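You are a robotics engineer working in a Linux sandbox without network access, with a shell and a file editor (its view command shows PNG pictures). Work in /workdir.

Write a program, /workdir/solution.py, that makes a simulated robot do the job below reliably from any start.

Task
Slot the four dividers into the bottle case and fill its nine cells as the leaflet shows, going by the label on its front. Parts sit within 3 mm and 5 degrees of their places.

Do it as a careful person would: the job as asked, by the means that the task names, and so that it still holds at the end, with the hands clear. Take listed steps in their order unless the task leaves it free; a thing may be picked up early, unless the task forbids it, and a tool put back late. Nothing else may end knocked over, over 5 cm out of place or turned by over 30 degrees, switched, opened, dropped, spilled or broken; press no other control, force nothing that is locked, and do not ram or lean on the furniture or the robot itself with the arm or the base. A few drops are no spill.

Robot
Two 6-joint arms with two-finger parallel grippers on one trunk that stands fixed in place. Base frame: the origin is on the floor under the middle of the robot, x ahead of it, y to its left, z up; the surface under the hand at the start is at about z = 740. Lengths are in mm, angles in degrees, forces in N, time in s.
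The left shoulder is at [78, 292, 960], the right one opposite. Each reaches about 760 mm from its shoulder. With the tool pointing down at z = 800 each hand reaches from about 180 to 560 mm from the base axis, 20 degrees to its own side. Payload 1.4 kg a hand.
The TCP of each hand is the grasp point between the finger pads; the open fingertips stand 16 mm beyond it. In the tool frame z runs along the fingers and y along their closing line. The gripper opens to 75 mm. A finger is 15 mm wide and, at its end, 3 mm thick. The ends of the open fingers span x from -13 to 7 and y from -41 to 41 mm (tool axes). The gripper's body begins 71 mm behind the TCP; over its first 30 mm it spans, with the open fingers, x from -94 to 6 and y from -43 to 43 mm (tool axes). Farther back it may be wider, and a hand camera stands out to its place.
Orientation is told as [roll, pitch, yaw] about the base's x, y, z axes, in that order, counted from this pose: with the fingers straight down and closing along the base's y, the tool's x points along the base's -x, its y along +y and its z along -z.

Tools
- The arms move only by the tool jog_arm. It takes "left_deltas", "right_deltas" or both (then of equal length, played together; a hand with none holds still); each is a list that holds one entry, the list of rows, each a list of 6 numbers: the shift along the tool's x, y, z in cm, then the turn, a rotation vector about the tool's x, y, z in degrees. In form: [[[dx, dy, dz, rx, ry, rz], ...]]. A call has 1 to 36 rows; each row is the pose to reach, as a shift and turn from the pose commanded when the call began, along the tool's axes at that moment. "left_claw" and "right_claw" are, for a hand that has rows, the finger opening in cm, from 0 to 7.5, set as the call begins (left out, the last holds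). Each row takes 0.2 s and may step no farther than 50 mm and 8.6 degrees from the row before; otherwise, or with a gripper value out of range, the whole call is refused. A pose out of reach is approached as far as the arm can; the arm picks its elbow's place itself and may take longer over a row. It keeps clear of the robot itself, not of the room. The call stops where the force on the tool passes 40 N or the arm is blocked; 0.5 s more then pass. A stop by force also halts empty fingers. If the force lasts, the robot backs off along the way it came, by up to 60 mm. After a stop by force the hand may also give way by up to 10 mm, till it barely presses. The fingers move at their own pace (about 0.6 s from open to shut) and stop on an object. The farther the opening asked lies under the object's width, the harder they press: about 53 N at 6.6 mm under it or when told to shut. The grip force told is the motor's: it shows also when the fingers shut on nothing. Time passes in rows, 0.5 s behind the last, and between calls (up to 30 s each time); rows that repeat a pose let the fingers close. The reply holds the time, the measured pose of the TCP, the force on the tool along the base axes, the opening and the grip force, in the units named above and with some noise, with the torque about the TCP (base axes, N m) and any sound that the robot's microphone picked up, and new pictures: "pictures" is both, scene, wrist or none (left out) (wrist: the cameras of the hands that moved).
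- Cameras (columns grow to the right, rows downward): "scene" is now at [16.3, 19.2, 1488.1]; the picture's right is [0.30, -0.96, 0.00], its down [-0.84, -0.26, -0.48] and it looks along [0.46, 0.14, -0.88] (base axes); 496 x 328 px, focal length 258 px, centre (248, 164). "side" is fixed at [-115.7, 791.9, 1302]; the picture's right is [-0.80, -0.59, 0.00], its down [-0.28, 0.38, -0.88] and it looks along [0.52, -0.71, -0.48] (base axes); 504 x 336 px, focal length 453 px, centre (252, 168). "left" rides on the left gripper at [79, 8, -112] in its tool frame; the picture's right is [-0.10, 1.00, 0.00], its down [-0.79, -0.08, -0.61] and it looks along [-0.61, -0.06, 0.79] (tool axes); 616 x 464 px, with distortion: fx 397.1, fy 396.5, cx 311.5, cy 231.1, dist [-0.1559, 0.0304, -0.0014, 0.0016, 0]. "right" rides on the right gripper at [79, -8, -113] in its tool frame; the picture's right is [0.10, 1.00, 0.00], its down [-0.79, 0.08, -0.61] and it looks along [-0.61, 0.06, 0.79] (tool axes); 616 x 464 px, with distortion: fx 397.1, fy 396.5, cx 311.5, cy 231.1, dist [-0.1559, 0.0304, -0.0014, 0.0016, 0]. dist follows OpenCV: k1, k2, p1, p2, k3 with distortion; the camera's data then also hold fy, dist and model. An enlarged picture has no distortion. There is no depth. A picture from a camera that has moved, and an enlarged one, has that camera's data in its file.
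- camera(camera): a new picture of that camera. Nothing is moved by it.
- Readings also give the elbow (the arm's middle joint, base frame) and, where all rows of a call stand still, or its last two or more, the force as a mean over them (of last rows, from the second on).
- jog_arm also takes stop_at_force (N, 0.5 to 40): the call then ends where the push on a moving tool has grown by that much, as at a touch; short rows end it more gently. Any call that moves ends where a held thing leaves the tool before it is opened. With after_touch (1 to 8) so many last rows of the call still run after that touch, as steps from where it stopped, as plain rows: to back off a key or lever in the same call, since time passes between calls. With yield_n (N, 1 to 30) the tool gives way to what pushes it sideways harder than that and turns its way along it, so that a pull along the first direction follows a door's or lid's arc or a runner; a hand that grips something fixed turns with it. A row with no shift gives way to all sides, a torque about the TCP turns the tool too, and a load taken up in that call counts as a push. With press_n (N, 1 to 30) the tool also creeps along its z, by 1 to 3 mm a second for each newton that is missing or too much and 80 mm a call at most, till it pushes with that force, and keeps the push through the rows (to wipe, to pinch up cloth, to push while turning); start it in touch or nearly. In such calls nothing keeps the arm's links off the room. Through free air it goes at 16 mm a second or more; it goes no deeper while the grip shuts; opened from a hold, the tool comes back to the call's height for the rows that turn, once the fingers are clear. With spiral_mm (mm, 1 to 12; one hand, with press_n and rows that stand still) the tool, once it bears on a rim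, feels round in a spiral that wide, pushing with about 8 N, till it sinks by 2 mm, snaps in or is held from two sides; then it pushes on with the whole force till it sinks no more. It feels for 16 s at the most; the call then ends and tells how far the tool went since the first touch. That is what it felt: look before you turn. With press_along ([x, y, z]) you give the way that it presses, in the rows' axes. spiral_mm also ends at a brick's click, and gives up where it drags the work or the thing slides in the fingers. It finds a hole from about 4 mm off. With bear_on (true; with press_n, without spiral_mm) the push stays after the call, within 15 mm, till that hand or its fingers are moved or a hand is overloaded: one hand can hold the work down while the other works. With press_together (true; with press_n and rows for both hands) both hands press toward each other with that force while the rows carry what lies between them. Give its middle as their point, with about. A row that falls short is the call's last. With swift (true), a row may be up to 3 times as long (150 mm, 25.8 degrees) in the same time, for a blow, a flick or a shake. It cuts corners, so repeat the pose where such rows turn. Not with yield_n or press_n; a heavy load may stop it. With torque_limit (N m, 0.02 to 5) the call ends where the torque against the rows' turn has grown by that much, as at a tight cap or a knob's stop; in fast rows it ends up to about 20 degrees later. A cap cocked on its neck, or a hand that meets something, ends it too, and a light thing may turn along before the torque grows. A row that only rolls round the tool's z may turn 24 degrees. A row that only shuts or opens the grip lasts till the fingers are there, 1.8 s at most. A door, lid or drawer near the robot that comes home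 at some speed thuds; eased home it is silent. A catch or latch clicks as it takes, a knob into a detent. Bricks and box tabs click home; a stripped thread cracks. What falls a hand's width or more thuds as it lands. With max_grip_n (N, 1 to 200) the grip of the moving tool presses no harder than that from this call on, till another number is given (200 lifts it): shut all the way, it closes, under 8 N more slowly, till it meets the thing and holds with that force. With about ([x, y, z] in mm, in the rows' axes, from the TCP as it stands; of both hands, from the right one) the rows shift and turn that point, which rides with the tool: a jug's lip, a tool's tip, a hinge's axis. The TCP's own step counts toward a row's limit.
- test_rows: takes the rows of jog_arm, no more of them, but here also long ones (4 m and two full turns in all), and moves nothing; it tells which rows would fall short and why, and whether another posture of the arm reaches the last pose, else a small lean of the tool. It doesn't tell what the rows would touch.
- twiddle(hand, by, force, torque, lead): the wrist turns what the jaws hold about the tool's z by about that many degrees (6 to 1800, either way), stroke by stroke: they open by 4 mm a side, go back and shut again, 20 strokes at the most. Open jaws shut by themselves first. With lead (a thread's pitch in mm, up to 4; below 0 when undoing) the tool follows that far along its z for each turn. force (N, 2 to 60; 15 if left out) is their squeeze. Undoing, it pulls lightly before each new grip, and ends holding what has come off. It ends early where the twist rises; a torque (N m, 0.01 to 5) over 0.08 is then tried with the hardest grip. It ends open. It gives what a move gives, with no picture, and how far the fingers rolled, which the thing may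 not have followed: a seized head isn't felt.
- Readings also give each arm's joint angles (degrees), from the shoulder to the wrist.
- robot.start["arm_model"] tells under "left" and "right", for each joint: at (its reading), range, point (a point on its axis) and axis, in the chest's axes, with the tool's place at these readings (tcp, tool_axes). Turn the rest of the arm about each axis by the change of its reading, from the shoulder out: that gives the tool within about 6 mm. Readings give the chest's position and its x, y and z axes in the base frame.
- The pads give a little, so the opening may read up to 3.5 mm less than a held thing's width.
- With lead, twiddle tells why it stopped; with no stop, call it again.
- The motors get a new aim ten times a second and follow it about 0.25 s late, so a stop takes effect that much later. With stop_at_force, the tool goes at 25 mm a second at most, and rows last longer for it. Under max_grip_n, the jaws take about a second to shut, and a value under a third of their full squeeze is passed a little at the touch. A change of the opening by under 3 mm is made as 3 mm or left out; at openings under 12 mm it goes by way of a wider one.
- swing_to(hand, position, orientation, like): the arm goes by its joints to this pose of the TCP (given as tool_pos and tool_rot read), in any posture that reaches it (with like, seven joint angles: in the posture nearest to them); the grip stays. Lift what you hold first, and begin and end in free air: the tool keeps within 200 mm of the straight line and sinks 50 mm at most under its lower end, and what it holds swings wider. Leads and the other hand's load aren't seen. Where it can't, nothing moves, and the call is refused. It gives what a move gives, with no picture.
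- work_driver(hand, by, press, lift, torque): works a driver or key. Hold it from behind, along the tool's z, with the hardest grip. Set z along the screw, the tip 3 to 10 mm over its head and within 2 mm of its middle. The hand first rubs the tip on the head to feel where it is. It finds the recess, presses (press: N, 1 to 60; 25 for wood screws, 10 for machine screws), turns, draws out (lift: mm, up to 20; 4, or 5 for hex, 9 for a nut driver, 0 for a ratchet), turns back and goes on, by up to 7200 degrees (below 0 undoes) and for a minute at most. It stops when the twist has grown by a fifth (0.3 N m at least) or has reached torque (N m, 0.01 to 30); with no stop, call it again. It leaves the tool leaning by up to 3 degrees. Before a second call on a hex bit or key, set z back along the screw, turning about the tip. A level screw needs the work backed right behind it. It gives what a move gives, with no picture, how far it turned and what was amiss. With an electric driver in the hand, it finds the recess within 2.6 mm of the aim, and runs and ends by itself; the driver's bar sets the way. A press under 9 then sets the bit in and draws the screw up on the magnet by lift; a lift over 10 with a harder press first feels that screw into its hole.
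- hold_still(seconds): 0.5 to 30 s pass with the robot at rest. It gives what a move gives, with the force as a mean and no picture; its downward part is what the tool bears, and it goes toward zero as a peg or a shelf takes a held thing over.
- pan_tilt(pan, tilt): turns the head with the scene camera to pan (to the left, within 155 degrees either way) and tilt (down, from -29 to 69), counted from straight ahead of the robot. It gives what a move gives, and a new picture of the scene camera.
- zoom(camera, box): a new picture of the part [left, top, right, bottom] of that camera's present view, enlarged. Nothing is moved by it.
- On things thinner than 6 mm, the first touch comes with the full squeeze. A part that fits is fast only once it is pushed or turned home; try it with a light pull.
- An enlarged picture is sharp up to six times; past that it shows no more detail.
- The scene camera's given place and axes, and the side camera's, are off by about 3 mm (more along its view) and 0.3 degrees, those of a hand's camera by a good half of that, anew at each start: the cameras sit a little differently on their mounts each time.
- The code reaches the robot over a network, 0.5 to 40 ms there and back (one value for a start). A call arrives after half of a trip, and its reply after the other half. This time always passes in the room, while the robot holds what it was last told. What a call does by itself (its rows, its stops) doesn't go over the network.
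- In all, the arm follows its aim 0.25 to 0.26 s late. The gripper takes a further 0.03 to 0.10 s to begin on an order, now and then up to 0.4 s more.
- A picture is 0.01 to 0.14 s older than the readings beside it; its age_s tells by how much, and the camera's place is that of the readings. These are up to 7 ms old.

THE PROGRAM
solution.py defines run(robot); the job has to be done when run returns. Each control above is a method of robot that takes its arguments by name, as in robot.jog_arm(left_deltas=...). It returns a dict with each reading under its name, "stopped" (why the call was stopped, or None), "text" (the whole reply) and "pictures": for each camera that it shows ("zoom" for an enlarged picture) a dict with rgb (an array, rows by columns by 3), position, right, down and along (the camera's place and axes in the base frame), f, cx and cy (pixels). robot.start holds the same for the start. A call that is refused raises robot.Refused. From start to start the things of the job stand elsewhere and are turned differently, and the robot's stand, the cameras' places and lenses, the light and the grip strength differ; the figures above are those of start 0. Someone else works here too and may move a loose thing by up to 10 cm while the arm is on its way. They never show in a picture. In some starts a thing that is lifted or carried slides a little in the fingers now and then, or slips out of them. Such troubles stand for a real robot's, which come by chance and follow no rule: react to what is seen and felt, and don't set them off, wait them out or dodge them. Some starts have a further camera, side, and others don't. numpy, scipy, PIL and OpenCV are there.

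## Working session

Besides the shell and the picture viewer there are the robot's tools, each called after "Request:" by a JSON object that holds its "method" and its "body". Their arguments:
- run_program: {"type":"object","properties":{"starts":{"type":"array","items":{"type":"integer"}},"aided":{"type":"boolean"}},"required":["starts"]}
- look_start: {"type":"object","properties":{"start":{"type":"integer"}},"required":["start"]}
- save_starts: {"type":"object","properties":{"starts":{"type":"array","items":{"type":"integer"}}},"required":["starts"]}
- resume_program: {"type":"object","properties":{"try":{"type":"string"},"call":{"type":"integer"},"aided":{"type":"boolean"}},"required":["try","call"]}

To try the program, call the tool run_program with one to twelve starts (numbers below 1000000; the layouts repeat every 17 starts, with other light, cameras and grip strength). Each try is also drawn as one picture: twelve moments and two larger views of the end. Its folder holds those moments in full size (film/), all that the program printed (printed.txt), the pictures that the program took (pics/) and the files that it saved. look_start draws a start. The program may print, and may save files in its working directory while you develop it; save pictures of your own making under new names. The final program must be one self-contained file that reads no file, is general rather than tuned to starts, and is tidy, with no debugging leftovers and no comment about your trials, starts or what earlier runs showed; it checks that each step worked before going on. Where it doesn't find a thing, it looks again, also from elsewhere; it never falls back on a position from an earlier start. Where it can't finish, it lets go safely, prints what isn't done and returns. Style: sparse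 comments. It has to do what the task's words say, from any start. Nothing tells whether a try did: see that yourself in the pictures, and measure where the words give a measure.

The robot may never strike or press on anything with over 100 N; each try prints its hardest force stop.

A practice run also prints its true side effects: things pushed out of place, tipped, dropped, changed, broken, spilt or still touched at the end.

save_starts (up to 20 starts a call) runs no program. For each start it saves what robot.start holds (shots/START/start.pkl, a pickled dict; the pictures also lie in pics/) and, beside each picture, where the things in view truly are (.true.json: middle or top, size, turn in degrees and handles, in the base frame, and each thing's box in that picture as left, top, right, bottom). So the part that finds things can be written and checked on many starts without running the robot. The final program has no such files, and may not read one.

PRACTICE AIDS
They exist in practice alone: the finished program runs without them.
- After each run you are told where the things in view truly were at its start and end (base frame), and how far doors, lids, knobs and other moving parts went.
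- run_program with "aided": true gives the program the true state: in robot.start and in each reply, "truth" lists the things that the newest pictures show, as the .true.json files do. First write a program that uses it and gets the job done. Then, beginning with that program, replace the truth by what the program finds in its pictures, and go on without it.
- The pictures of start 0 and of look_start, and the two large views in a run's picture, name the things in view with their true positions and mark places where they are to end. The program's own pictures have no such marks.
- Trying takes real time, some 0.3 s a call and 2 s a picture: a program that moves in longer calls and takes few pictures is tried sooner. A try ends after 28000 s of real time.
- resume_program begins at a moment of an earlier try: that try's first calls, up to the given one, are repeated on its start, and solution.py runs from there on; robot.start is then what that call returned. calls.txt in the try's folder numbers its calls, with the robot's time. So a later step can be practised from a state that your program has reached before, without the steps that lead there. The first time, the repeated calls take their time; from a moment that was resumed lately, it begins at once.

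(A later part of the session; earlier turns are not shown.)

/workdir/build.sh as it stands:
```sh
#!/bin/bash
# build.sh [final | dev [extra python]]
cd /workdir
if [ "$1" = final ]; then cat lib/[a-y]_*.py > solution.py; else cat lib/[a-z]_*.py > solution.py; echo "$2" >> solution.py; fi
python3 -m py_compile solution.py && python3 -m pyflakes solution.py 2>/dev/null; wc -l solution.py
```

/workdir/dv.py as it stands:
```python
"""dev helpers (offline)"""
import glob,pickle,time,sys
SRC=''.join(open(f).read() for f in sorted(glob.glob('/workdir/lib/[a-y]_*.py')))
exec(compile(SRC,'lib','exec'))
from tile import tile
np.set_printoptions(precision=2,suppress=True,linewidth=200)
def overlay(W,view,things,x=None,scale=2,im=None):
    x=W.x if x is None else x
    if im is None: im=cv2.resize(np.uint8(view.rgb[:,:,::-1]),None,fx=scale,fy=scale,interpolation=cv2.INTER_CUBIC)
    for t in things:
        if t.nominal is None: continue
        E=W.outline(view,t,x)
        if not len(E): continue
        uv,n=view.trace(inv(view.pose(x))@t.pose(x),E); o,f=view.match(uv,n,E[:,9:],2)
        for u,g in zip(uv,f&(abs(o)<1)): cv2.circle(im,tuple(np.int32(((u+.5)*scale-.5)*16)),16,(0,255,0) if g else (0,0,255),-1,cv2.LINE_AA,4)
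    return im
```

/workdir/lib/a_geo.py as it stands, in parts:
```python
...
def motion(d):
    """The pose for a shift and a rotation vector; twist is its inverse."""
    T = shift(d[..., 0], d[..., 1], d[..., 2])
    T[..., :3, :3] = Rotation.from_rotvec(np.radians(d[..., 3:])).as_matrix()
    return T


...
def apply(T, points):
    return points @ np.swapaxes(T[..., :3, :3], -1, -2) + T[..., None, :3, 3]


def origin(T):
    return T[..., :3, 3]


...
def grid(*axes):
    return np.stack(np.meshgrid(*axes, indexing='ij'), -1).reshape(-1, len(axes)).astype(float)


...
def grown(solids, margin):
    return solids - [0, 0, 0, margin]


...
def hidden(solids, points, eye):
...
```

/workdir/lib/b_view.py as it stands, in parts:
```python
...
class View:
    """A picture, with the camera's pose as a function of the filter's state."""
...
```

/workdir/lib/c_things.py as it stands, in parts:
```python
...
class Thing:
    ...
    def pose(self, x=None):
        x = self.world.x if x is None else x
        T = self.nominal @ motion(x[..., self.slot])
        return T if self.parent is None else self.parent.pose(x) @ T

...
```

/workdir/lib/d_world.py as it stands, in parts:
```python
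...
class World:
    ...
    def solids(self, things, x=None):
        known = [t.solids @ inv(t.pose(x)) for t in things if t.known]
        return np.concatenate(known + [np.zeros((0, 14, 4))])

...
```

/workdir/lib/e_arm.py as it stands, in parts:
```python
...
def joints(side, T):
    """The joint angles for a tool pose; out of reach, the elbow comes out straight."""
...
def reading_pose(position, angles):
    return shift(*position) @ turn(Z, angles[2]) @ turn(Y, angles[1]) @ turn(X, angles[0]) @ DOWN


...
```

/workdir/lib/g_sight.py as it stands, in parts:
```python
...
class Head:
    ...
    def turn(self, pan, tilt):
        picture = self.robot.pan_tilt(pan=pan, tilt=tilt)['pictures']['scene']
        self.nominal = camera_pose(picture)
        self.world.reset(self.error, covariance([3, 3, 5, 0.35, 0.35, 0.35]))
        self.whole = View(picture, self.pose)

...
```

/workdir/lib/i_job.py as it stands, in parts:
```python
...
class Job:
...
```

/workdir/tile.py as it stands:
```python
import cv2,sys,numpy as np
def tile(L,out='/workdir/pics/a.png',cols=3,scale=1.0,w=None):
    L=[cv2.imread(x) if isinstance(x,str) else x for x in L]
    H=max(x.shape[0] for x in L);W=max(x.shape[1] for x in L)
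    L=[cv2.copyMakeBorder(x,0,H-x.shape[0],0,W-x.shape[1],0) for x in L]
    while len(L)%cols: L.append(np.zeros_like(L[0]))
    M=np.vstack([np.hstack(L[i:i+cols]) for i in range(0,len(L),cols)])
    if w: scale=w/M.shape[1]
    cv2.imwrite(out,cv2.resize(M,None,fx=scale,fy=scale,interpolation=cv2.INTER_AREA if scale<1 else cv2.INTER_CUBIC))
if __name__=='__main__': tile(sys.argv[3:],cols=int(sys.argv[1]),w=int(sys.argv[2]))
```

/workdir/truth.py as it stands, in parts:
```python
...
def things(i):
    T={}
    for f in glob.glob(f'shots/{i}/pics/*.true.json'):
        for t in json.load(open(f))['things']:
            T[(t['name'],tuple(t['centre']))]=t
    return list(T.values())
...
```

```bash
cd /workdir; cut -c1-230 runs/011_start0/log.txt
```

```text
   0    0.0 TAKE_STOCK 
   6    9.6   v0 head leaflet#2 70/80 [ 0.18 -0.83  4.91  0.04  0.2   0.39] 
   6    9.6   v0 head case#0 220/247 [ 1.3  12.48 -4.24  0.25 -0.08 -0.32] 
   6    9.6   v0 head rack#1 265/286 [13.44 -1.47 -0.69  0.12 -0.22  1.46] 
   6    9.6   v0 head green bottle#7 74/86 [ 1.19 -1.67  0.11 -0.02 -0.02  0.  ] 
   6    9.6   v0 head green bottle#8 71/86 [10.96 -1.78  0.21 -0.05 -0.03  0.11] 
   6    9.6   v0 head green bottle#9 65/86 [ 8.98  0.64  0.02 -0.02 -0.02  0.07] 
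   6    9.6   v0 head orange bottle#10 79/84 [-13.65  -0.42  -0.45   0.05   0.01  -0.11] 
   6    9.6   v0 head orange bottle#11 77/86 [-0.23 -0.67  0.23 -0.03 -0.    0.01] 
   6    9.6   v0 head orange bottle#12 61/86 [ 0.07 -1.83 -0.08  0.01 -0.    0.01] 
   6    9.6   v0 head purple bottle#13 73/86 [-11.84  -0.75  -0.2    0.02  -0.    -0.01] 
   6    9.6   v0 head purple bottle#14 71/86 [-2.38  1.83 -0.14  0.01 -0.01 -0.02] 
   6    9.6   v0 head purple bottle#15 65/86 [-10.71   7.39  -0.26   0.02  -0.01  -0.11] 
   7    9.6   v1 head rack#1 276/286 [ 1.11 -0.67  1.41 -0.02 -0.03  0.19] 
   8    9.6   v2 head case#0 247/247 [ 0.33  0.02 -0.48  0.04  0.    0.01] 
   8    9.6   -> [('case', [434.0, 215.0, 740.0]), ('rack', [397.0, 447.0, 740.0]), ('green bottle', [617.0, -113.0, 740.0]), ('green bottle', [424.0, -30.0, 740.0]), ('green bottle', [316.0, -20.0, 740.0]), ('orange bottle', [546
   8    9.6 PREPARE 
  10   24.1   v3 right case#0 211/224 [-18.22   3.25  -4.91   1.15   2.11   2.1 ] 
  12   28.0   v4 right case#0 159/208 [ 1.8  -1.86 -1.52 -0.26 -0.15 -0.26] 
  14   33.5   v5 right case#0 160/208 [ 1.88  2.15  1.59  0.22  0.12 -0.09] 
  14   33.5   v5 right purple bottle#13 12/28 [ 0.03 -0.02  0.02 -0.   -0.01  0.  ] 
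  16   37.0   v6 right case#0 170/209 [ 0.61 -0.7  -3.15 -0.15  0.19 -0.08] 
  18   39.5   v7 right case#0 202/226 [-1.01  0.2  -0.59 -0.05  0.01  0.08] 
  21   50.6   v8 left case#0 195/196 [-2.84  5.78 -3.32  1.98  0.47 -2.5 ] 
  23   54.4   v9 left case#0 184/216 [-0.64  4.74 -4.94  0.34  0.78  0.18] 
  26   64.4   v10 left case#0 170/212 [ 0.96 -2.74  0.13 -0.4   0.03  0.  ] 
  26   64.4   v10 left purple bottle#13 10/25 [ 0.02  0.01  0.01 -0.   -0.    0.  ] 
  29   71.7   v11 left case#0 196/229 [-1.22 -1.65  1.37 -0.16  0.05  0.03] 
  31   79.2   v12 left case#0 187/203 [-2.12  1.48 -0.05  0.25  0.16  0.01] 
  32   83.9   -> (array([-5.,  0., -2., -8.]), [('left', array([-0.54,  0.62, -0.29, -0.5 , -2.18,  1.5 ]), array([-2.17,  2.71, -0.61,  0.03, -0.91,  0.24])), ('right', array([ 0.31,  1.1 ,  0.48, -1.74,  2.34,  1.9 ]), array([-4
  32   83.9 TAKE left brown divider#3 tilt 0 at [325. 458. 746.]
  37   92.5   v14 left rack#1 198/222 [-0.42 -0.72  0.2  -0.09  0.14  0.12] 
  37   92.5   v14 left brown divider#3 45/46 [ 0.52 -0.34 -0.07 -0.2   0.01  0.01] 
  39   95.3   v15 left rack#1 187/207 [ 0.78 -1.15 -0.65 -0.19 -0.13 -0.02] 
  39   95.3   v15 left brown divider#3 48/49 [-0.36  0.    0.09 -0.03  0.   -0.  ] 
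  40   97.2   line left miss [0.43 0.28 2.  ] F [1.1, -0.5, 3.1] w 26.4 
  41   99.5   line left miss [-0.42 -1.42 -0.06] F [-0.2, -0.8, 3.7] w 26.4 
  43  103.4   line left miss [-0.78  0.21 -2.88] F [0.6, 0.5, -3.6] w 2.2 
  43  103.4   -> width 2.2
  43  103.4 INSERT left brown divider seat [-24.1   0.    4. ] tilt 0
  49  118.3   v17 left case#0 135/135 [ 0.54 -0.29  0.31 -0.01 -0.08  0.09] 
  51  122.7   line left miss [ 0.08 -1.38 -0.27] F [0.0, -1.3, 3.3] w 2.2 offset [-1.26 -0.19 95.71]
  52  122.7   v18 left case#0 140/140 [-0.18 -0.57  0.26 -0.03 -0.03 -0.1 ] 
  53  122.7   v19 head case#0 143/152 [-0.    0.45 -0.01  0.03 -0.01  0.  ] 
  53  122.7   v19 head brown divider#3 30/35 [ 0.78 -0.81  1.47 -0.17 -0.4  -0.13] 
  54  124.4   line left miss [0.19 1.27 0.97] F [0.2, -1.6, 2.3] w 2.2 offset [ 1.76 -0.55 91.9 ]
  55  125.9   line left miss [-0.33  1.26  1.2 ] F [-0.8, -0.2, 3.0] w 2.2 offset [ 1.57 -0.17 86.17]
  56  127.2   line left miss [-1.02  0.21 -1.99] F [-7.1, 2.4, -0.7] w 2.2 offset [ 0.28  1.43 83.02]
  57  128.6   line left miss [ 1.47 -0.85  4.52] F [2.7, -0.9, -2.2] w 2.2 offset [-1.74 -2.22 89.63]
  58  130.1   line left miss [-0.39 -0.17 -0.02] F [-0.9, -0.1, 2.6] w 2.2 offset [-0.26  0.53 85.  ]
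  59  132.2   line left miss [-0.09  0.34 -0.2 ] F [-0.9, 0.8, 4.0] w 2.2 offset [ 0.51  0.1  65.77]
  60  134.2   line left miss [ 0.09 -0.07 -0.64] F [0.4, 1.1, 2.4] w 2.2 offset [ 0.01  0.04 39.34]
  61  136.1   line left miss [-0.68  0.07 -0.61] F [-0.8, 1.3, 2.0] w 2.2 offset [ 0.17  0.63 11.39]
  62  138.0   line left miss [-0.57 -0.15  2.96] F [0.9, -1.4, 5.9] w 2.2 offset [0.1  1.03 1.94]
  63  139.6   line left miss [-0.68 -0.44  6.46] F [0.5, 0.2, 8.3] w 2.2 offset [0.08 1.07 1.41]
  66  143.6 v20 left case#0 89/92 [-0.28  0.8   1.77 -0.17 -0.24 -0.08] 
  66  143.6 v20 left brown divider#3 36/44 [ 0.    0.33  0.01 -0.12  0.   -0.08] 
  66  143.6 TAKE left brown divider#4 tilt 0 at [374. 452. 746.]
  72  158.2   v22 left rack#1 141/160 [ 0.8  -1.08  0.58  0.04  0.03  0.03] 
  72  158.2   v22 left brown divider#4 46/46 [ 0.77 -0.37 -0.12 -0.23  0.    0.01] 
  74  160.9   v23 left rack#1 152/167 [-0.48  0.8  -0.25 -0.06  0.01  0.01] 
  74  160.9   v23 left brown divider#4 49/49 [-0.31  0.04  0.08 -0.02  0.   -0.02] 
  75  162.8   line left miss [-0.15  1.11  0.85] F [-0.3, -1.2, 2.2] w 26.2 
  76  165.1   line left miss [-0.48  1.05  0.45] F [-0.5, 0.7, 3.6] w 26.2 
  78  169.0   line left miss [ 0.04  0.36 -1.88] F [0.5, 1.4, -4.9] w 2.2 
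  78  169.0   -> width 2.2
  78  169.0 INSERT left brown divider seat [24.1 -0.   4. ] tilt 0
  84  183.1   v25 left case#0 103/103 [-1.24  0.69 -0.19  0.01  0.   -0.06] 
  86  187.5   line left miss [ 1.38 -1.42  0.92] F [-1.0, -0.6, 2.3] w 2.2 offset [-1.7  -1.36 96.93]
  87  187.5   v26 left case#0 103/103 [-0.44 -0.43  0.11 -0.01  0.03 -0.01] 
  88  187.5   v27 head case#0 162/162 [ 0.3   0.64 -0.07  0.03  0.01  0.07] 
  88  187.5   v27 head brown divider#4 34/38 [-0.25 -0.84  1.21 -0.18 -0.16 -0.26] 
  89  189.2   line left miss [ 0.56 -0.72  0.06] F [-0.1, -0.5, 2.6] w 2.2 offset [-0.63 -0.61 91.04]
  90  190.8   line left miss [-0.93 -0.52 -0.82] F [0.2, 0.1, 3.6] w 2.2 offset [-0.14  1.17 84.15]
  91  192.9   line left miss [-0.55 -0.48  0.86] F [-0.9, -0.9, 2.8] w 2.2 offset [-0.26  0.65 66.85]
  92  194.8   line left miss [-0.48 -0.11 -0.15] F [0.5, -1.3, 2.8] w 2.2 offset [-0.21  0.61 39.87]
  93  196.8   line left miss [-0.42  0.5   1.25] F [0.3, -0.5, 2.9] w 2.2 offset [ 0.53  0.52 13.25]
  94  198.7   line left miss [-0.55 -0.13  2.98] F [0.8, 0.4, 3.4] w 2.2 offset [0.05 1.   1.97]
  95  200.2   line left miss [-0.58 -0.47  6.41] F [-0.3, 0.5, 6.2] w 2.2 offset [-0.08  0.98  1.38]
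  98  204.3 v28 left case#0 102/106 [-0.73  0.41  0.99 -0.07 -0.08 -0.01] 
  98  204.3 v28 left brown divider#4 41/44 [-0.    0.55  0.01 -0.18 -0.    0.09] 
  98  204.3 TAKE left white divider#5 tilt 10 at [423. 444. 746.]
 104  218.7   v30 left rack#1 95/103 [ 0.37 -0.67  0.18  0.    0.01  0.02] 
 104  218.7   v30 left white divider#5 39/44 [-0.03  0.7   0.03  0.52 -0.   -0.06] 
 106  221.4   v31 left rack#1 94/98 [-0.85  1.34  0.21  0.07  0.01 -0.04] 
 106  221.4   v31 left white divider#5 48/49 [ 0.03 -0.54 -0.03 -0.39  0.    0.06] 
 107  223.3   line left miss [1.25 0.24 1.87] F [0.5, -0.7, 3.4] w 26.2 
 108  225.6   line left miss [-0.06 -1.78 -0.99] F [-0.5, -1.2, 3.6] w 26.2 
 109  226.9   line left miss [ 0.27  1.8  -0.96] F [-3.8, -2.5, 0.5] w 26.2 
 111  230.8   line left miss [ 0.48  0.58 -2.51] F [0.9, -0.5, -4.1] w 2.2 
 111  230.8   -> width 2.2
 111  230.8 INSERT left white divider seat [ 0.  24.1  4. ] tilt 10
 116  240.2   v33 left case#0 95/95 [-0.93  0.84 -0.51  0.03  0.08  0.14] 
 118  244.9   line left miss [1.25 0.45 0.45] F [-0.3, -1.4, 4.2] w 2.2 offset [-1.28 -0.3  96.45]
 119  244.9   v34 left case#0 85/85 [-0.13  0.22 -0.07  0.02  0.01  0.06] 
 120  244.9   v35 head case#0 186/186 [-0.3  -0.02 -0.11  0.02  0.   -0.06] 
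 120  244.9   v35 head white divider#5 28/30 [ 0.51 -1.54  0.91 -0.26  0.02 -0.27] 
 121  246.6   line left miss [ 0.37  1.13 -0.72] F [0.1, -0.3, 2.6] w 2.2 offset [-0.39 -1.2  90.27]
 122  248.2   line left miss [ 0.05  0.65 -1.84] F [0.4, -0.5, 2.8] w 2.2 offset [ 0.41 -0.68 83.12]
 123  250.3   line left miss [-0.06  0.32 -0.3 ] F [-0.1, 1.3, 3.4] w 2.2 offset [-0.16 -0.2  65.71]
 124  252.2   line left miss [-1.1   0.61  1.54] F [0.0, 0.5, 3.5] w 2.2 offset [ 0.97 -0.8  41.54]
 125  254.2   line left miss [-1.6   0.29  1.56] F [-0.6, 0.4, 2.5] w 2.2 offset [ 1.48 -0.4  13.57]
 126  256.1   line left miss [-1.84  0.62  1.95] F [-0.7, 0.1, 4.3] w 2.2 offset [ 1.94 -0.95  0.93]
 129  260.1 v36 left case#0 83/97 [-0.64  0.85  0.33 -0.01 -0.07  0.69] 
 129  260.1 v36 left white divider#5 37/37 [-0.    0.19  0.   -0.02  0.01 -0.2 ] 
 129  260.1 TAKE left white divider#6 tilt 10 at [473. 437. 746.]
 134  269.0   v38 left rack#1 57/69 [-0.75 -0.43  0.16 -0.01  0.02 -0.07] 
 134  269.0   v38 left white divider#6 44/44 [0.06 0.74 0.07 0.55 0.   0.01] 
 136  271.9   v39 left rack#1 73/77 [-0.06  0.22  0.05 -0.07  0.01  0.01] 
 136  271.9   v39 left white divider#6 47/49 [-0.   -0.43 -0.03 -0.34  0.    0.  ] 
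 137  273.8   line left miss [ 1.34 -0.57  0.42] F [0.3, -1.4, 2.3] w 26.2 
 138  275.9   line left miss [-1.73 -0.68 -1.14] F [-0.2, -1.7, 2.7] w 26.2 
 139  277.2   line left miss [2.13 0.78 0.94] F [-9.1, -3.4, -0.3] w 26.2 
 141  281.1   line left miss [-2.67 -0.31 -7.64] F [0.0, -0.4, -2.6] w 2.2 
 141  281.1   -> width 2.2
 141  281.1 INSERT left white divider seat [ -0.  -24.1   4. ] tilt 10
 146  290.5   v41 left case#0 92/92 [-2.74  0.66 -0.41  0.01  0.07  0.03] 
 148  294.9   line left miss [-1.13  0.76 -0.65] F [-1.1, -0.1, 1.7] w 2.2 offset [ 1.24 -0.71 95.33]
 149  294.9   v42 left case#0 82/82 [ 0.55 -0.14  0.29 -0.02 -0.06  0.01] 
 150  294.9   v43 head case#0 172/173 [ 0.01  0.04 -0.09  0.01 -0.   -0.01] 
 150  294.9   v43 head white divider#6 28/29 [ 0.37 -1.44  0.5  -0.28  0.03 -0.25] 
 151  296.6   line left miss [ 1.19  0.37 -1.16] F [-0.3, 0.0, 2.5] w 2.2 offset [-1.31  0.02 89.84]
 152  298.1   line left miss [0.52 0.62 0.21] F [0.3, -0.4, 2.3] w 2.2 offset [-0.76 -0.47 85.23]
 153  300.3   line left miss [0.51 0.09 1.76] F [0.1, 0.4, 3.5] w 2.2 offset [-0.65  0.06 67.77]
 154  302.2   line left miss [0.72 0.23 1.64] F [-0.8, 0.7, 3.1] w 2.2 offset [-1.03 -0.11 41.66]
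 155  304.1   line left miss [ 0.12 -0.23  1.29] F [-1.0, 0.8, 2.9] w 2.2 offset [ 0.    0.24 13.28]
 156  306.1   line left miss [ 0.75 -0.22  2.32] F [-0.2, -0.4, 3.3] w 2.2 offset [-0.91  0.47  1.34]
 159  310.2 v44 left case#0 79/88 [ 0.75  0.22  0.4  -0.   -0.1   0.34] 
 159  310.2 v44 left white divider#6 36/37 [ 0.    0.25  0.01  0.04  0.   -0.01] 
 159  310.2 TAKE left green bottle#9 tilt 10 at [315. -20. 740.]
 164  320.3   v45 head green bottle#7 0/27 [ 0. -0. -0. -0. -0.  0.] (check)
 165  320.3   v46 left green bottle#9 57/86 [-0.55 -1.61  0.38 -0.11 -0.03 -0.  ] 
 166  322.6   line left miss [ 0.33 -1.07  1.29] F [-0.4, -0.2, 2.8] w 44.2 
 167  324.9   line left miss [-1.19 -0.59  0.18] F [-0.7, -0.3, 1.9] w 44.2 
 169  328.8   line left miss [-0.58  0.35 -8.67] F [-0.3, -0.4, -5.2] w 24.0 
 169  328.8   -> width 24.0
 169  328.8 INSERT left green bottle seat [-48.2 -48.2   4. ] tilt 10
 174  336.1   v48 left case#0 77/77 [-1.91  0.85 -0.67  0.06  0.11  0.12] 
 174  336.1   v48 left green bottle#9 48/67 [ 2.12  0.73  1.64 -0.63 -0.96 -0.06] 
 176  340.4   line left miss [-0.13 -0.03  0.15] F [6.3, -4.8, 0.5] w 24.0 offset [-0.56  0.5  96.15]
 177  340.4   v49 left case#0 74/76 [-0.2   0.41  0.14  0.02 -0.02  0.02] 
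 177  340.4   v49 left green bottle#9 51/67 [-0.18  0.34  0.17  0.03  0.04  0.  ] 
 178  340.4   v50 head case#0 174/175 [-0.06  0.14 -0.04 -0.   -0.   -0.08] 
 178  340.4   v50 head green bottle#9 49/64 [ 0.17 -0.25 -0.27  0.08  0.05  0.02] 
 179  342.4   line left miss [ 0.61  0.12 -0.03] F [6.9, -3.8, 0.7] w 24.0 offset [ 0.51 -0.16 87.47]
 180  343.9   line left miss [ 0.06  0.42 -0.34] F [7.2, -3.5, 0.8] w 24.0 offset [ 0.03  0.55 81.16]
 181  345.8   line left miss [ 0.41  0.73 -1.93] F [-0.6, 0.0, 1.1] w 24.0 offset [ 0.85  0.55 64.07]
 182  347.8   line left miss [-0.4   1.01 -1.9 ] F [-0.4, 0.5, 2.0] w 24.0 offset [ 0.22  1.02 38.1 ]
 183  349.7   line left miss [-0.85  1.09 -2.12] F [0.2, 1.6, 1.6] w 24.0 offset [-0.13  1.32  9.88]
 184  351.4   line left miss [-1.32  0.89  2.73] F [0.8, -0.3, 6.3] w 24.0 offset [-0.63  1.38  1.73]
 185  352.9   line left miss [-1.08  0.77  6.53] F [3.3, -2.2, 9.5] w 24.0 offset [-0.47  1.16  1.53]
 186  354.7   line left miss [-1.26  0.87 11.13] F [2.5, -0.8, 10.5] w 24.0 offset [-0.58  1.34  1.13]
 189  358.7 v51 left case#0 86/94 [ 0.76 -1.48  0.22 -0.05 -0.05 -0.21] 
 189  358.7 v51 left green bottle#9 31/48 [-0.62  2.29  0.69 -0.27 -0.44 -0.01] 
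 189  358.7 END filled 5 calls 189 pics 52 real 452 cpu 28
```

View /workdir/runs/011_start0/film.png

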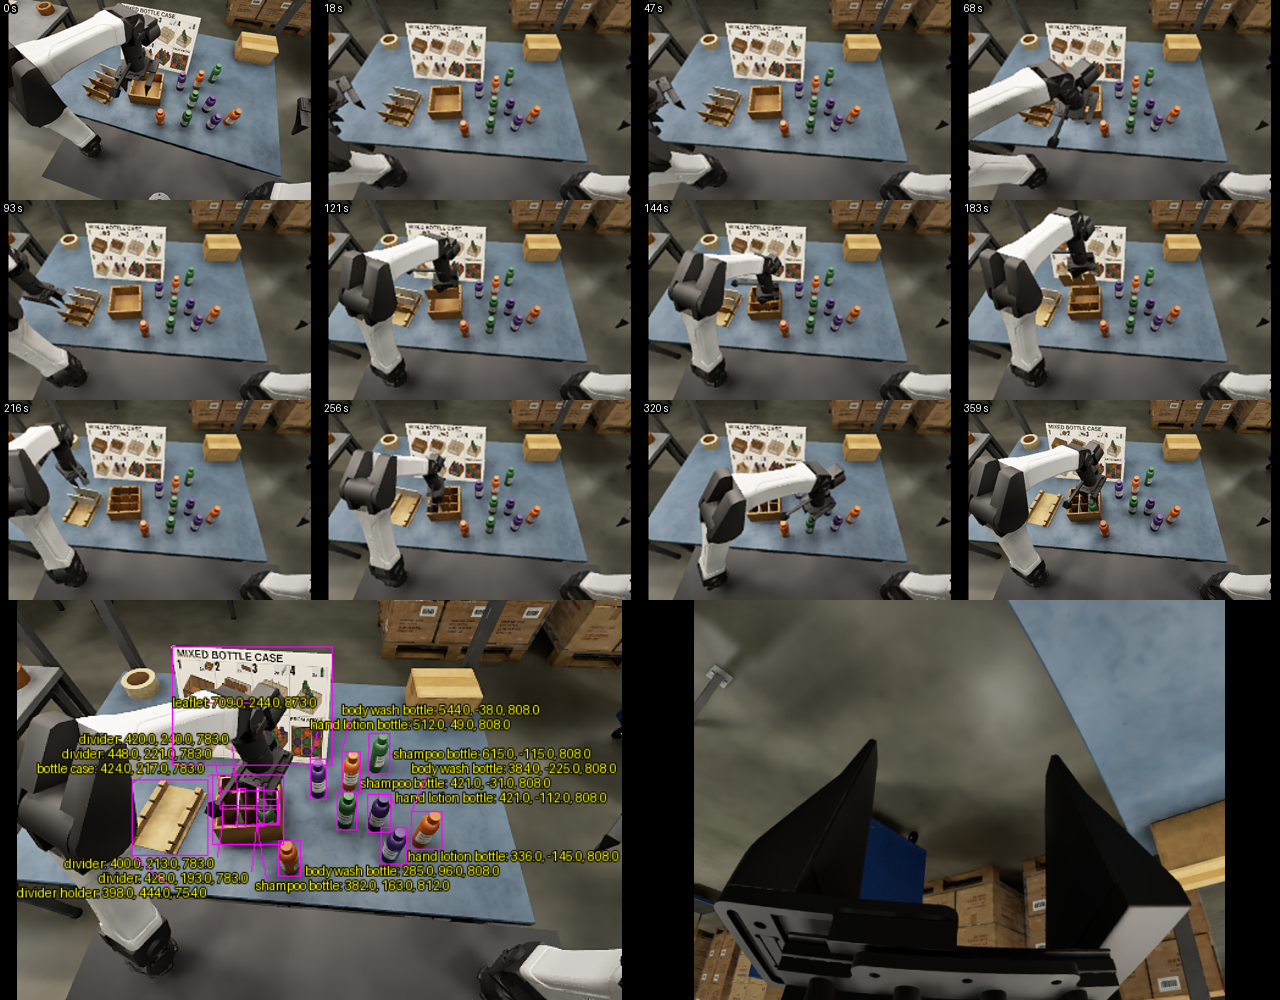

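```bash
cd /workdir && export OMP_NUM_THREADS=1 && cat > t8.py <<'E'
from dv import *
def series(run,h):
    L=pickle.load(open(f'runs/{run}/log.pkl','rb')); side=1 if h=='left' else -1
    rd=lambda r:reading_pose(r[h+'_tool_pos'],r[h+'_tool_rot'])
    R=rd(L['start']); C=R; out=[]
    for n,(name,k,r,dt) in enumerate(L['calls'],1):
        if name=='swing_to' and k['hand']==h: C=R; R=rd(r)
        if name=='jog_arm' and h+'_deltas' in k:
            rows=C@motion(np.array(k[h+'_deltas'][0])*[10,10,10,1,1,1]); q0=joints(side,R); c0=joints(side,C); R=rd(r); C=rows[-1]
            out.append(dict(n=n,q0=q0,c0=c0,c=joints(side,rows),q=joints(side,R),w=r[h+'_gripper_width'],t=r['time_s'],dt=dt))
            if r['stopped']: C=R
    return out
if __name__=='__main__':
  for e in series(sys.argv[1],sys.argv[2])[int(sys.argv[3]):int(sys.argv[4])]:
    print(e['n'],len(e['c']),'q',e['q'].round().astype(int),'dq',e['q']-e['q0'],'lag',e['c'][-1]-e['q'],'w%.0f'%e['w'])
E
python3 t8.py 011_start0 left 0 200 | sed -n '1,48p;95,140p' | cut -c1-170
```

```text
2 15 q [-45  -9 110  64  89  -5] dq [-68.49 -11.6   14.71 -18.26  -1.71 -27.9 ] lag [-0.27 -0.54  0.22 -0.48 -0.42 -0.44] w75
20 17 q [12 18 90 74 90 -1] dq [ 56.75  26.53 -20.05   9.77   1.29   3.77] lag [ 0.47  0.89 -0.82  0.46  0.52  0.59] w75
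22 14 q [-35 -31 131  68  64 -68] dq [-46.87 -48.78  41.48  -5.2  -25.48 -66.38] lag [-0.54 -0.49  0.73 -0.61 -0.74 -0.75] w75
24 11 q [-12 -29 114  50  80 -23] dq [ 23.66   1.81 -17.26 -18.33  15.98  44.68] lag [ 0.19  0.29 -0.93 -0.94  0.38  0.57] w75
25 15 q [ 66 -21 125  71 121  80] dq [ 77.15   8.68  11.35  21.35  40.37 102.43] lag [0.33 0.39 0.65 0.65 0.74 0.44] w75
27 11 q [ 37 -10 114  68 102  26] dq [-28.8   10.29 -11.68  -3.25 -19.05 -53.43] lag [-0.39  0.36 -0.7  -0.59 -0.61 -0.53] w75
28 18 q [ -37   11   96   80   64 -104] dq [ -73.77   21.85  -17.95   12.01  -38.17 -129.96] lag [-0.49  0.62 -0.36  0.33 -0.84 -0.65] w75
30 33 q [ 43  20  84  80 111  99] dq [ 80.11   8.71 -11.52   0.1   47.32 202.63] lag [ 0.56  1.09 -0.99  0.1   0.75  0.71] w75
32 19 q [-43  -8 110  64  92  -5] dq [ -85.69  -28.27   25.63  -15.83  -19.09 -103.64] lag [-0.45 -0.66  0.24 -0.57 -0.67 -0.8 ] w75
33 6 q [-43  -8 110  64  92  -5] dq [-0.07 -0.04  0.06 -0.12 -0.2  -0.36] lag [-0.38 -0.62  0.18 -0.44 -0.47 -0.44] w26
35 14 q [-34  15 101  65  93  45] dq [ 8.56 22.97 -8.78  0.69  1.16 50.15] lag [ 0.47  0.84 -0.79  0.43  0.62  0.76] w26
38 8 q [-34  19 110  52  93  46] dq [  0.37   3.77   9.41 -12.79   0.34   0.69] lag [ 0.49  0.68  0.56 -0.58  0.51  0.55] w26
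40 6 q [-34  20 112  48  93  45] dq [-0.41  1.58  1.9  -3.72 -0.2  -0.62] lag [-0.14  0.86  0.86 -0.95 -0.63 -0.4 ] w26
41 9 q [-34  23 116  42  93  45] dq [-0.06  2.77  3.47 -6.37 -0.29  0.23] lag [-0.21  1.23  0.3  -0.53 -0.45  0.41] w26
42 6 q [-34  23 116  42  92  45] dq [-0.02  0.02 -0.   -0.16 -0.14 -0.02] lag [-0.2   1.21  0.3  -0.38 -0.31  0.44] w2
43 7 q [-34  20 112  49  92  45] dq [ 0.34 -2.85 -3.33  7.03 -0.01  0.15] lag [ 0.2  -1.37 -0.8   0.31 -0.3   0.31] w2
45 12 q [-34  14  89  79  92  46] dq [  0.38  -5.87 -23.17  29.77  -0.01   0.28] lag [ 0.34 -1.4  -0.77  0.46 -0.29  0.36] w2
46 23 q [-7 14 83 78 90 -7] dq [ 26.85  -0.13  -5.87  -0.84  -2.48 -52.19] lag [ 0.51 -1.44 -0.7  -0.78 -0.44 -0.26] w2
47 24 q [ 20  20  81  81  91 -63] dq [ 27.07   5.64  -2.53   2.68   1.46 -56.93] lag [ 0.42  1.04 -0.9   0.49  0.77 -0.52] w2
50 8 q [ 20  25  87  69  92 -64] dq [ -0.29   5.3    5.7  -11.42   0.32  -0.8 ] lag [-0.22  0.81  0.88 -0.8   0.95 -0.3 ] w2
51 6 q [ 20  25  90  66  92 -64] dq [-0.13  0.03  3.06 -3.22  0.4   0.16] lag [-0.38  0.97  0.56 -0.41  0.72  0.37] w2
54 5 q [ 20  25  91  65  92 -64] dq [-0.37  0.23  0.91 -0.9  -0.45  0.14] lag [-0.39  1.    0.67 -0.61 -0.45  0.35] w2
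55 5 q [ 20  25  92  64  92 -64] dq [-0.03 -0.01  1.32 -1.49 -0.14 -0.03] lag [-0.36  1.31  0.45 -0.59 -0.76  0.42] w2
56 4 q [ 20  26  92  63  91 -64] dq [ 0.29  0.46  0.02 -0.07 -0.53 -0.  ] lag [ 0.17  1.17 -1.06 -0.5  -0.53  0.47] w2
57 4 q [ 20  25  91  64  91 -64] dq [ 0.06 -0.65 -0.4   0.16  0.21  0.14] lag [ 0.19 -0.99 -0.9   0.48  0.62  0.39] w2
58 5 q [ 20  26  92  64  91 -64] dq [-0.03  0.48  0.19  0.13  0.05 -0.01] lag [ 0.25  1.33  0.46  0.37  0.74 -0.36] w2
59 8 q [ 20  27  94  60  92 -64] dq [ 0.07  1.17  2.81 -4.07  0.27 -0.03] lag [ 0.22  1.25  0.52 -0.52  0.62 -0.38] w2
60 7 q [ 20  29  98  54  91 -64] dq [ 0.06  1.96  3.39 -5.36 -0.22 -0.14] lag [ 0.22  1.18  0.52 -0.61 -0.4  -0.23] w2
61 7 q [ 20  31 101  48  91 -64] dq [ 0.04  2.31  3.37 -5.81 -0.05  0.13] lag [ 0.19  1.43  0.14 -0.34 -0.52  0.38] w2
62 7 q [ 20  32 101  47  91 -64] dq [-0.02  1.36  0.26 -1.21 -0.09  0.09] lag [ 0.18  1.43  1.04 -1.65 -0.45  0.34] w2
63 5 q [ 20  32 102  47  92 -64] dq [ 0.17  0.04  0.1  -0.14  0.45 -0.02] lag [-0.01  1.83  1.27 -2.27  0.34 -0.37] w2
64 6 q [ 20  33 103  45  92 -64] dq [-0.05  0.71  1.19 -2.12 -0.   -0.05] lag [ 0.03  1.12  0.08 -0.15  0.34 -0.31] w26
65 8 q [ 20  29  99  53  92 -64] dq [-0.24 -4.1  -4.15  8.47  0.   -0.03] lag [-0.22 -1.23 -1.14  0.82  0.34 -0.4 ] w26
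67 6 q [ 20  29  99  53  92 -64] dq [ 0.01 -0.06  0.04 -0.07  0.04  0.01] lag [-0.23 -1.18 -1.18  0.89  0.29 -0.41] w26
68 8 q [ 20  25  87  69  92 -64] dq [ -0.18  -3.94 -11.91  15.93  -0.04  -0.08] lag [-0.12 -1.61 -0.51  0.48  0.34 -0.41] w26
69 26 q [-7 22 89 69 90  0] dq [-26.75  -3.02   2.33  -0.56  -1.77  63.53] lag [-0.38 -1.42  0.56 -0.47 -0.63  0.52] w26
70 21 q [-29  23  91  68  93  51] dq [-21.61   0.76   1.73  -1.18   3.03  51.26] lag [-0.52  0.97  0.17 -0.24  0.5   0.39] w26
73 8 q [-29  26  99  56  93  51] dq [ -0.18   3.18   8.62 -12.03  -0.19   0.1 ] lag [-0.55  0.82  0.8  -0.71 -0.6   0.32] w26
75 6 q [-29  28 102  51  93  51] dq [-0.27  1.54  2.57 -4.28 -0.12 -0.28] lag [-0.34  1.01  0.69 -0.61 -0.49 -0.25] w26
76 9 q [-29  30 105  46  93  51] dq [ 0.22  2.45  2.91 -5.48  0.15  0.12] lag [ 0.01  1.35  0.3  -0.22  0.45  0.33] w26
77 6 q [-29  30 105  46  93  51] dq [ 0.04  0.04  0.   -0.12 -0.06  0.13] lag [-0.03  1.31  0.29 -0.1   0.51  0.19] w2
78 7 q [-29  27 101  53  93  51] dq [-0.   -2.62 -3.59  6.79  0.08  0.11] lag [ 0.05 -1.82 -0.37  0.21  0.43  0.25] w2
79 12 q [-29  11  92  67  92  51] dq [ -0.19 -16.44  -9.18  14.01  -0.99   0.  ] lag [-0.5  -1.45 -0.63  0.35 -0.63 -0.58] w2
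80 9 q [-21  14  84  68  94  37] dq [  7.96   2.94  -7.83   1.83   2.17 -14.33] lag [ 0.37  0.99 -1.    0.73  0.61 -0.58] w2
81 19 q [ -1  23  74  77  93 -16] dq [ 19.94   8.77 -10.28   8.3   -1.11 -52.86] lag [ 0.37  0.84 -0.7   0.57 -0.58 -1.47] w2
82 19 q [ 17  30  65  84  92 -67] dq [ 18.28   7.8   -9.31   7.68  -1.22 -50.4 ] lag [ 0.47  0.98 -0.59  0.4  -0.44 -0.65] w2
85 8 q [ 17  34  72  74  92 -67] dq [  0.1    3.95   7.69 -10.14   0.22  -0.26] lag [ 0.34  1.18  0.4  -0.56  0.41 -0.77] w2
86 6 q [ 17  35  74  71  92 -67] dq [-0.25  0.5   2.01 -2.91 -0.15 -0.36] lag [-0.14  1.06  0.82 -0.65 -0.37 -0.52] w2
151 5 q [16 26 88 57 96 23] dq [ 0.23  0.63  0.4  -1.38 -0.08  0.5 ] lag [ 0.15  0.98  0.32 -0.45 -0.38  0.57] w2
152 5 q [16 26 89 56 96 24] dq [ 0.11  0.02  1.04 -1.06  0.24  0.11] lag [ 0.19  1.05  0.28 -0.34  0.59  0.53] w2
153 8 q [17 27 92 52 96 24] dq [ 0.08  0.89  2.74 -3.62  0.03  0.18] lag [ 0.24  1.16  0.51 -0.58  0.56  0.34] w2
154 7 q [17 29 96 47 96 23] dq [ 0.05  1.68  3.67 -5.44  0.08 -0.35] lag [ 0.2   1.21  0.42 -0.45  0.47 -0.43] w2
155 7 q [17 31 99 41 96 24] dq [ 0.04  2.51  3.05 -5.28 -0.16  0.35] lag [ 0.18  1.09  0.53 -0.71 -0.39  0.34] w2
156 7 q [ 17  33 100  39  96  23] dq [-0.04  1.09  1.28 -2.63 -0.06 -0.35] lag [ 0.23  1.28  0.49 -0.59 -0.31 -0.4 ] w2
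157 6 q [ 17  33 100  39  96  23] dq [-0.01  0.02  0.27 -0.3  -0.   -0.01] lag [ 0.24  1.26  0.21 -0.3  -0.31 -0.39] w26
158 8 q [17 27 98 47 96 24] dq [ 0.35 -5.13 -2.5   8.24  0.31  0.79] lag [ 0.26 -1.55 -0.97  0.5   0.34  0.16] w26
160 6 q [17 27 98 47 96 24] dq [-0.01 -0.32 -0.03 -0.01 -0.06 -0.04] lag [ 0.27 -1.22 -0.94  0.51  0.4   0.2 ] w44
161 7 q [17 23 89 59 96 24] dq [-0.34 -3.63 -9.08 12.37  0.01 -0.16] lag [-0.14 -1.12 -1.28  0.71  0.38 -0.49] w44
162 12 q [34 26 82 62 94  7] dq [ 16.92   2.4   -6.18   3.23  -2.52 -16.99] lag [ 0.49  0.98 -0.69  0.5  -0.44 -0.35] w44
163 10 q [52 30 79 61 92  0] dq [18.74  4.21 -3.41 -0.96 -1.69 -6.58] lag [ 0.25  1.23 -1.04 -0.5  -0.66 -0.68] w44
166 6 q [52 32 81 58 92  0] dq [-0.14  1.73  1.47 -3.5  -0.24 -0.23] lag [-0.05  1.21  0.57 -0.64 -0.8  -0.61] w44
167 9 q [52 34 84 53 91  0] dq [ 0.03  1.98  3.06 -4.93 -0.38  0.13] lag [-0.16  1.36  0.36 -0.5  -0.56  0.05] w44
168 6 q [52 34 84 53 91  0] dq [-0.01 -0.05  0.2  -0.25 -0.   -0.01] lag [-0.15  1.41  0.16 -0.25 -0.56  0.06] w24
169 7 q [52 34 80 58 91  0] dq [-0.11 -0.08 -3.75  4.83 -0.04 -0.21] lag [-0.1  -2.   -1.28  0.8  -0.53 -0.45] w24
170 13 q [52 25 62 75 91  0] dq [ -0.44  -8.8  -18.27  16.97  -0.35  -0.52] lag [-0.09 -2.28 -0.97 -0.12 -0.39 -0.24] w24
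171 7 q [39 18 67 79 91 -2] dq [-12.42  -6.6    5.47   4.7    0.4   -1.19] lag [-0.44 -1.72  0.19  0.46 -0.02 -0.42] w24
172 8 q [23 10 77 83 92  1] dq [-15.75  -7.95   9.82   3.59   0.42   2.08] lag [-0.5  -1.66  0.49  0.61  0.37  0.53] w24
175 9 q [23 21 79 73 92  1] dq [ -0.03  10.73   1.72 -10.13   0.11   0.96] lag [-0.5   0.71  0.2  -0.42  0.48  0.39] w24
176 5 q [23 21 81 70 92  1] dq [-0.04 -0.28  2.34 -2.56  0.11 -0.04] lag [-0.48 -1.99  0.57 -0.81  0.5  -0.29] w24
179 6 q [23 20 84 68 92  1] dq [-0.06 -0.47  2.54 -2.47 -0.01 -0.16] lag [-0.43 -2.13  0.77 -0.89  0.52 -0.27] w24
180 5 q [23 20 85 66 92  1] dq [ 0.1  -0.04  1.49 -1.35 -0.    0.  ] lag [ 0.01 -2.24  0.84 -0.99  0.54 -0.26] w24
181 7 q [23 20 89 62 92  1] dq [ 0.02  0.13  3.75 -3.99  0.1   0.02] lag [ 0.08  0.54  0.47 -0.57  0.46 -0.25] w24
182 7 q [24 21 94 57 92  2] dq [ 0.15  0.57  5.23 -5.8  -0.06  0.25] lag [-0.02  0.72  0.22 -0.46 -0.21  0.18] w24
183 7 q [24 22 99 50 92  2] dq [ 0.08  1.34  4.72 -6.06 -0.   -0.02] lag [ 0.09  0.8   0.11 -0.38 -0.24 -0.42] w24
184 6 q [ 24  23 100  49  92   1] dq [ 0.07  0.45  1.29 -1.75 -0.   -0.03] lag [ 0.06  1.18  0.72 -1.37 -0.23 -0.38] w24
185 5 q [ 24  23 100  49  92   1] dq [-0.11  0.07 -0.05 -0.02 -0.   -0.01] lag [ 0.17  1.4   1.32 -2.19 -0.23 -0.37] w24
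186 6 q [ 24  23 100  49  92   1] dq [ 0.09 -0.02  0.12 -0.1  -0.   -0.01] lag [-0.02  1.78  1.87 -3.13 -0.23 -0.35] w24
187 6 q [ 24  24 102  46  92   1] dq [-0.    1.02  1.43 -2.65 -0.1  -0.  ] lag [-0.01  0.76  0.45 -0.48 -0.13 -0.35] w44
188 8 q [23 19 97 54 92  1] dq [-0.33 -5.02 -4.3   8.42  0.02 -0.03] lag [-0.22 -1.49 -0.97  0.72 -0.16 -0.29] w44
```

```bash
cd /workdir && export OMP_NUM_THREADS=1 && cat > rp.py <<'E'
"""replay helpers: python3 rp.py RUN v1 v2 ... -> pics/a.png"""
from dv import *
import types
class Log:
    def __init__(s,run):
        s.L=pickle.load(open(glob.glob(f'/workdir/runs/{run}*/log.pkl')[0],'rb')); s.snaps=s.L['snaps']
        s.job=Job(types.SimpleNamespace(start=s.L['start'])); s.W=s.job.world
    def restore(s,S):
        W=s.W; W.x=S['x'].copy(); W.P=S['P'].copy(); get=lambda i:None if i is None else (W.things if i[0]=='t' else W.arms)[i[1]]
        for t,(n,p,c,h) in zip(W.things,S['things']): t.nominal,t.parent,t.colour,t.home=n,get(p),c,h
        for a,(q,sl,w,l) in zip(W.arms,S['arms']): a.q,a.slack,a.width,a.load=q,sl,w,get(l)
    def picture(s,i): return list(s.L['calls'][s.snaps[i]['call']-1][2]['pictures'].values())[0]
    def truth(s,i): return s.L['calls'][s.snaps[i]['call']-1][2].get('truth')
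    def view(s,i):
        S=s.snaps[i]; s.restore(S); h=s.job.watch.head
        if S['who']=='head': h.nominal=S['head']; pose=h.pose
        else: pose=[a for a in s.W.arms if a.name==S['who']][0].camera
        v=View(s.picture(i),pose); v.who=S['who']; return v
    def draw(s,i,scale=1.5,arms=False):
        v=s.view(i); S=s.snaps[i]; W=s.W
        for k,caller,a,n,x,nom,sp in S['fits']:
            if caller=='observe' and n>=24 and a>.5*n: W.x=x; W.things[k].nominal=nom
        if v.who=='head': scale*=616/496
        im=overlay(W,v,[t for t in W.things if t.known and not (isinstance(t.parent,Rack))],scale=scale)
        if arms:
            P=grid(np.arange(0,v.size[0],3),np.arange(0,v.size[1],3)); C=v.pose(W.x)
            pts=apply(C,np.c_[(P-v.centre)/v.focal,np.ones(len(P))]*(900 if v.who=='head' else 300))
            h=hidden(np.vstack([grown(a.solids(),2) for a in W.arms]),pts,origin(C))
            for u in P[h]: cv2.circle(im,tuple(np.int32((u+.5)*scale)),0,(255,255,0),-1)
        cv2.putText(im,'v%d'%i,(5,22),0,.7,(0,255,255),2); return im
if __name__=='__main__':
    a=[x for x in sys.argv[2:] if x[0]!='-']; G=Log(sys.argv[1]); sc=1.5 if len(a)<=4 else 1
    tile([G.draw(int(i),sc,'-a' in sys.argv) for i in a],cols=2 if len(a)<=4 else 3)
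E
python3 rp.py 011 18 19 34 35 45 46 49 50 51 -a
```

```text
(no output)
```

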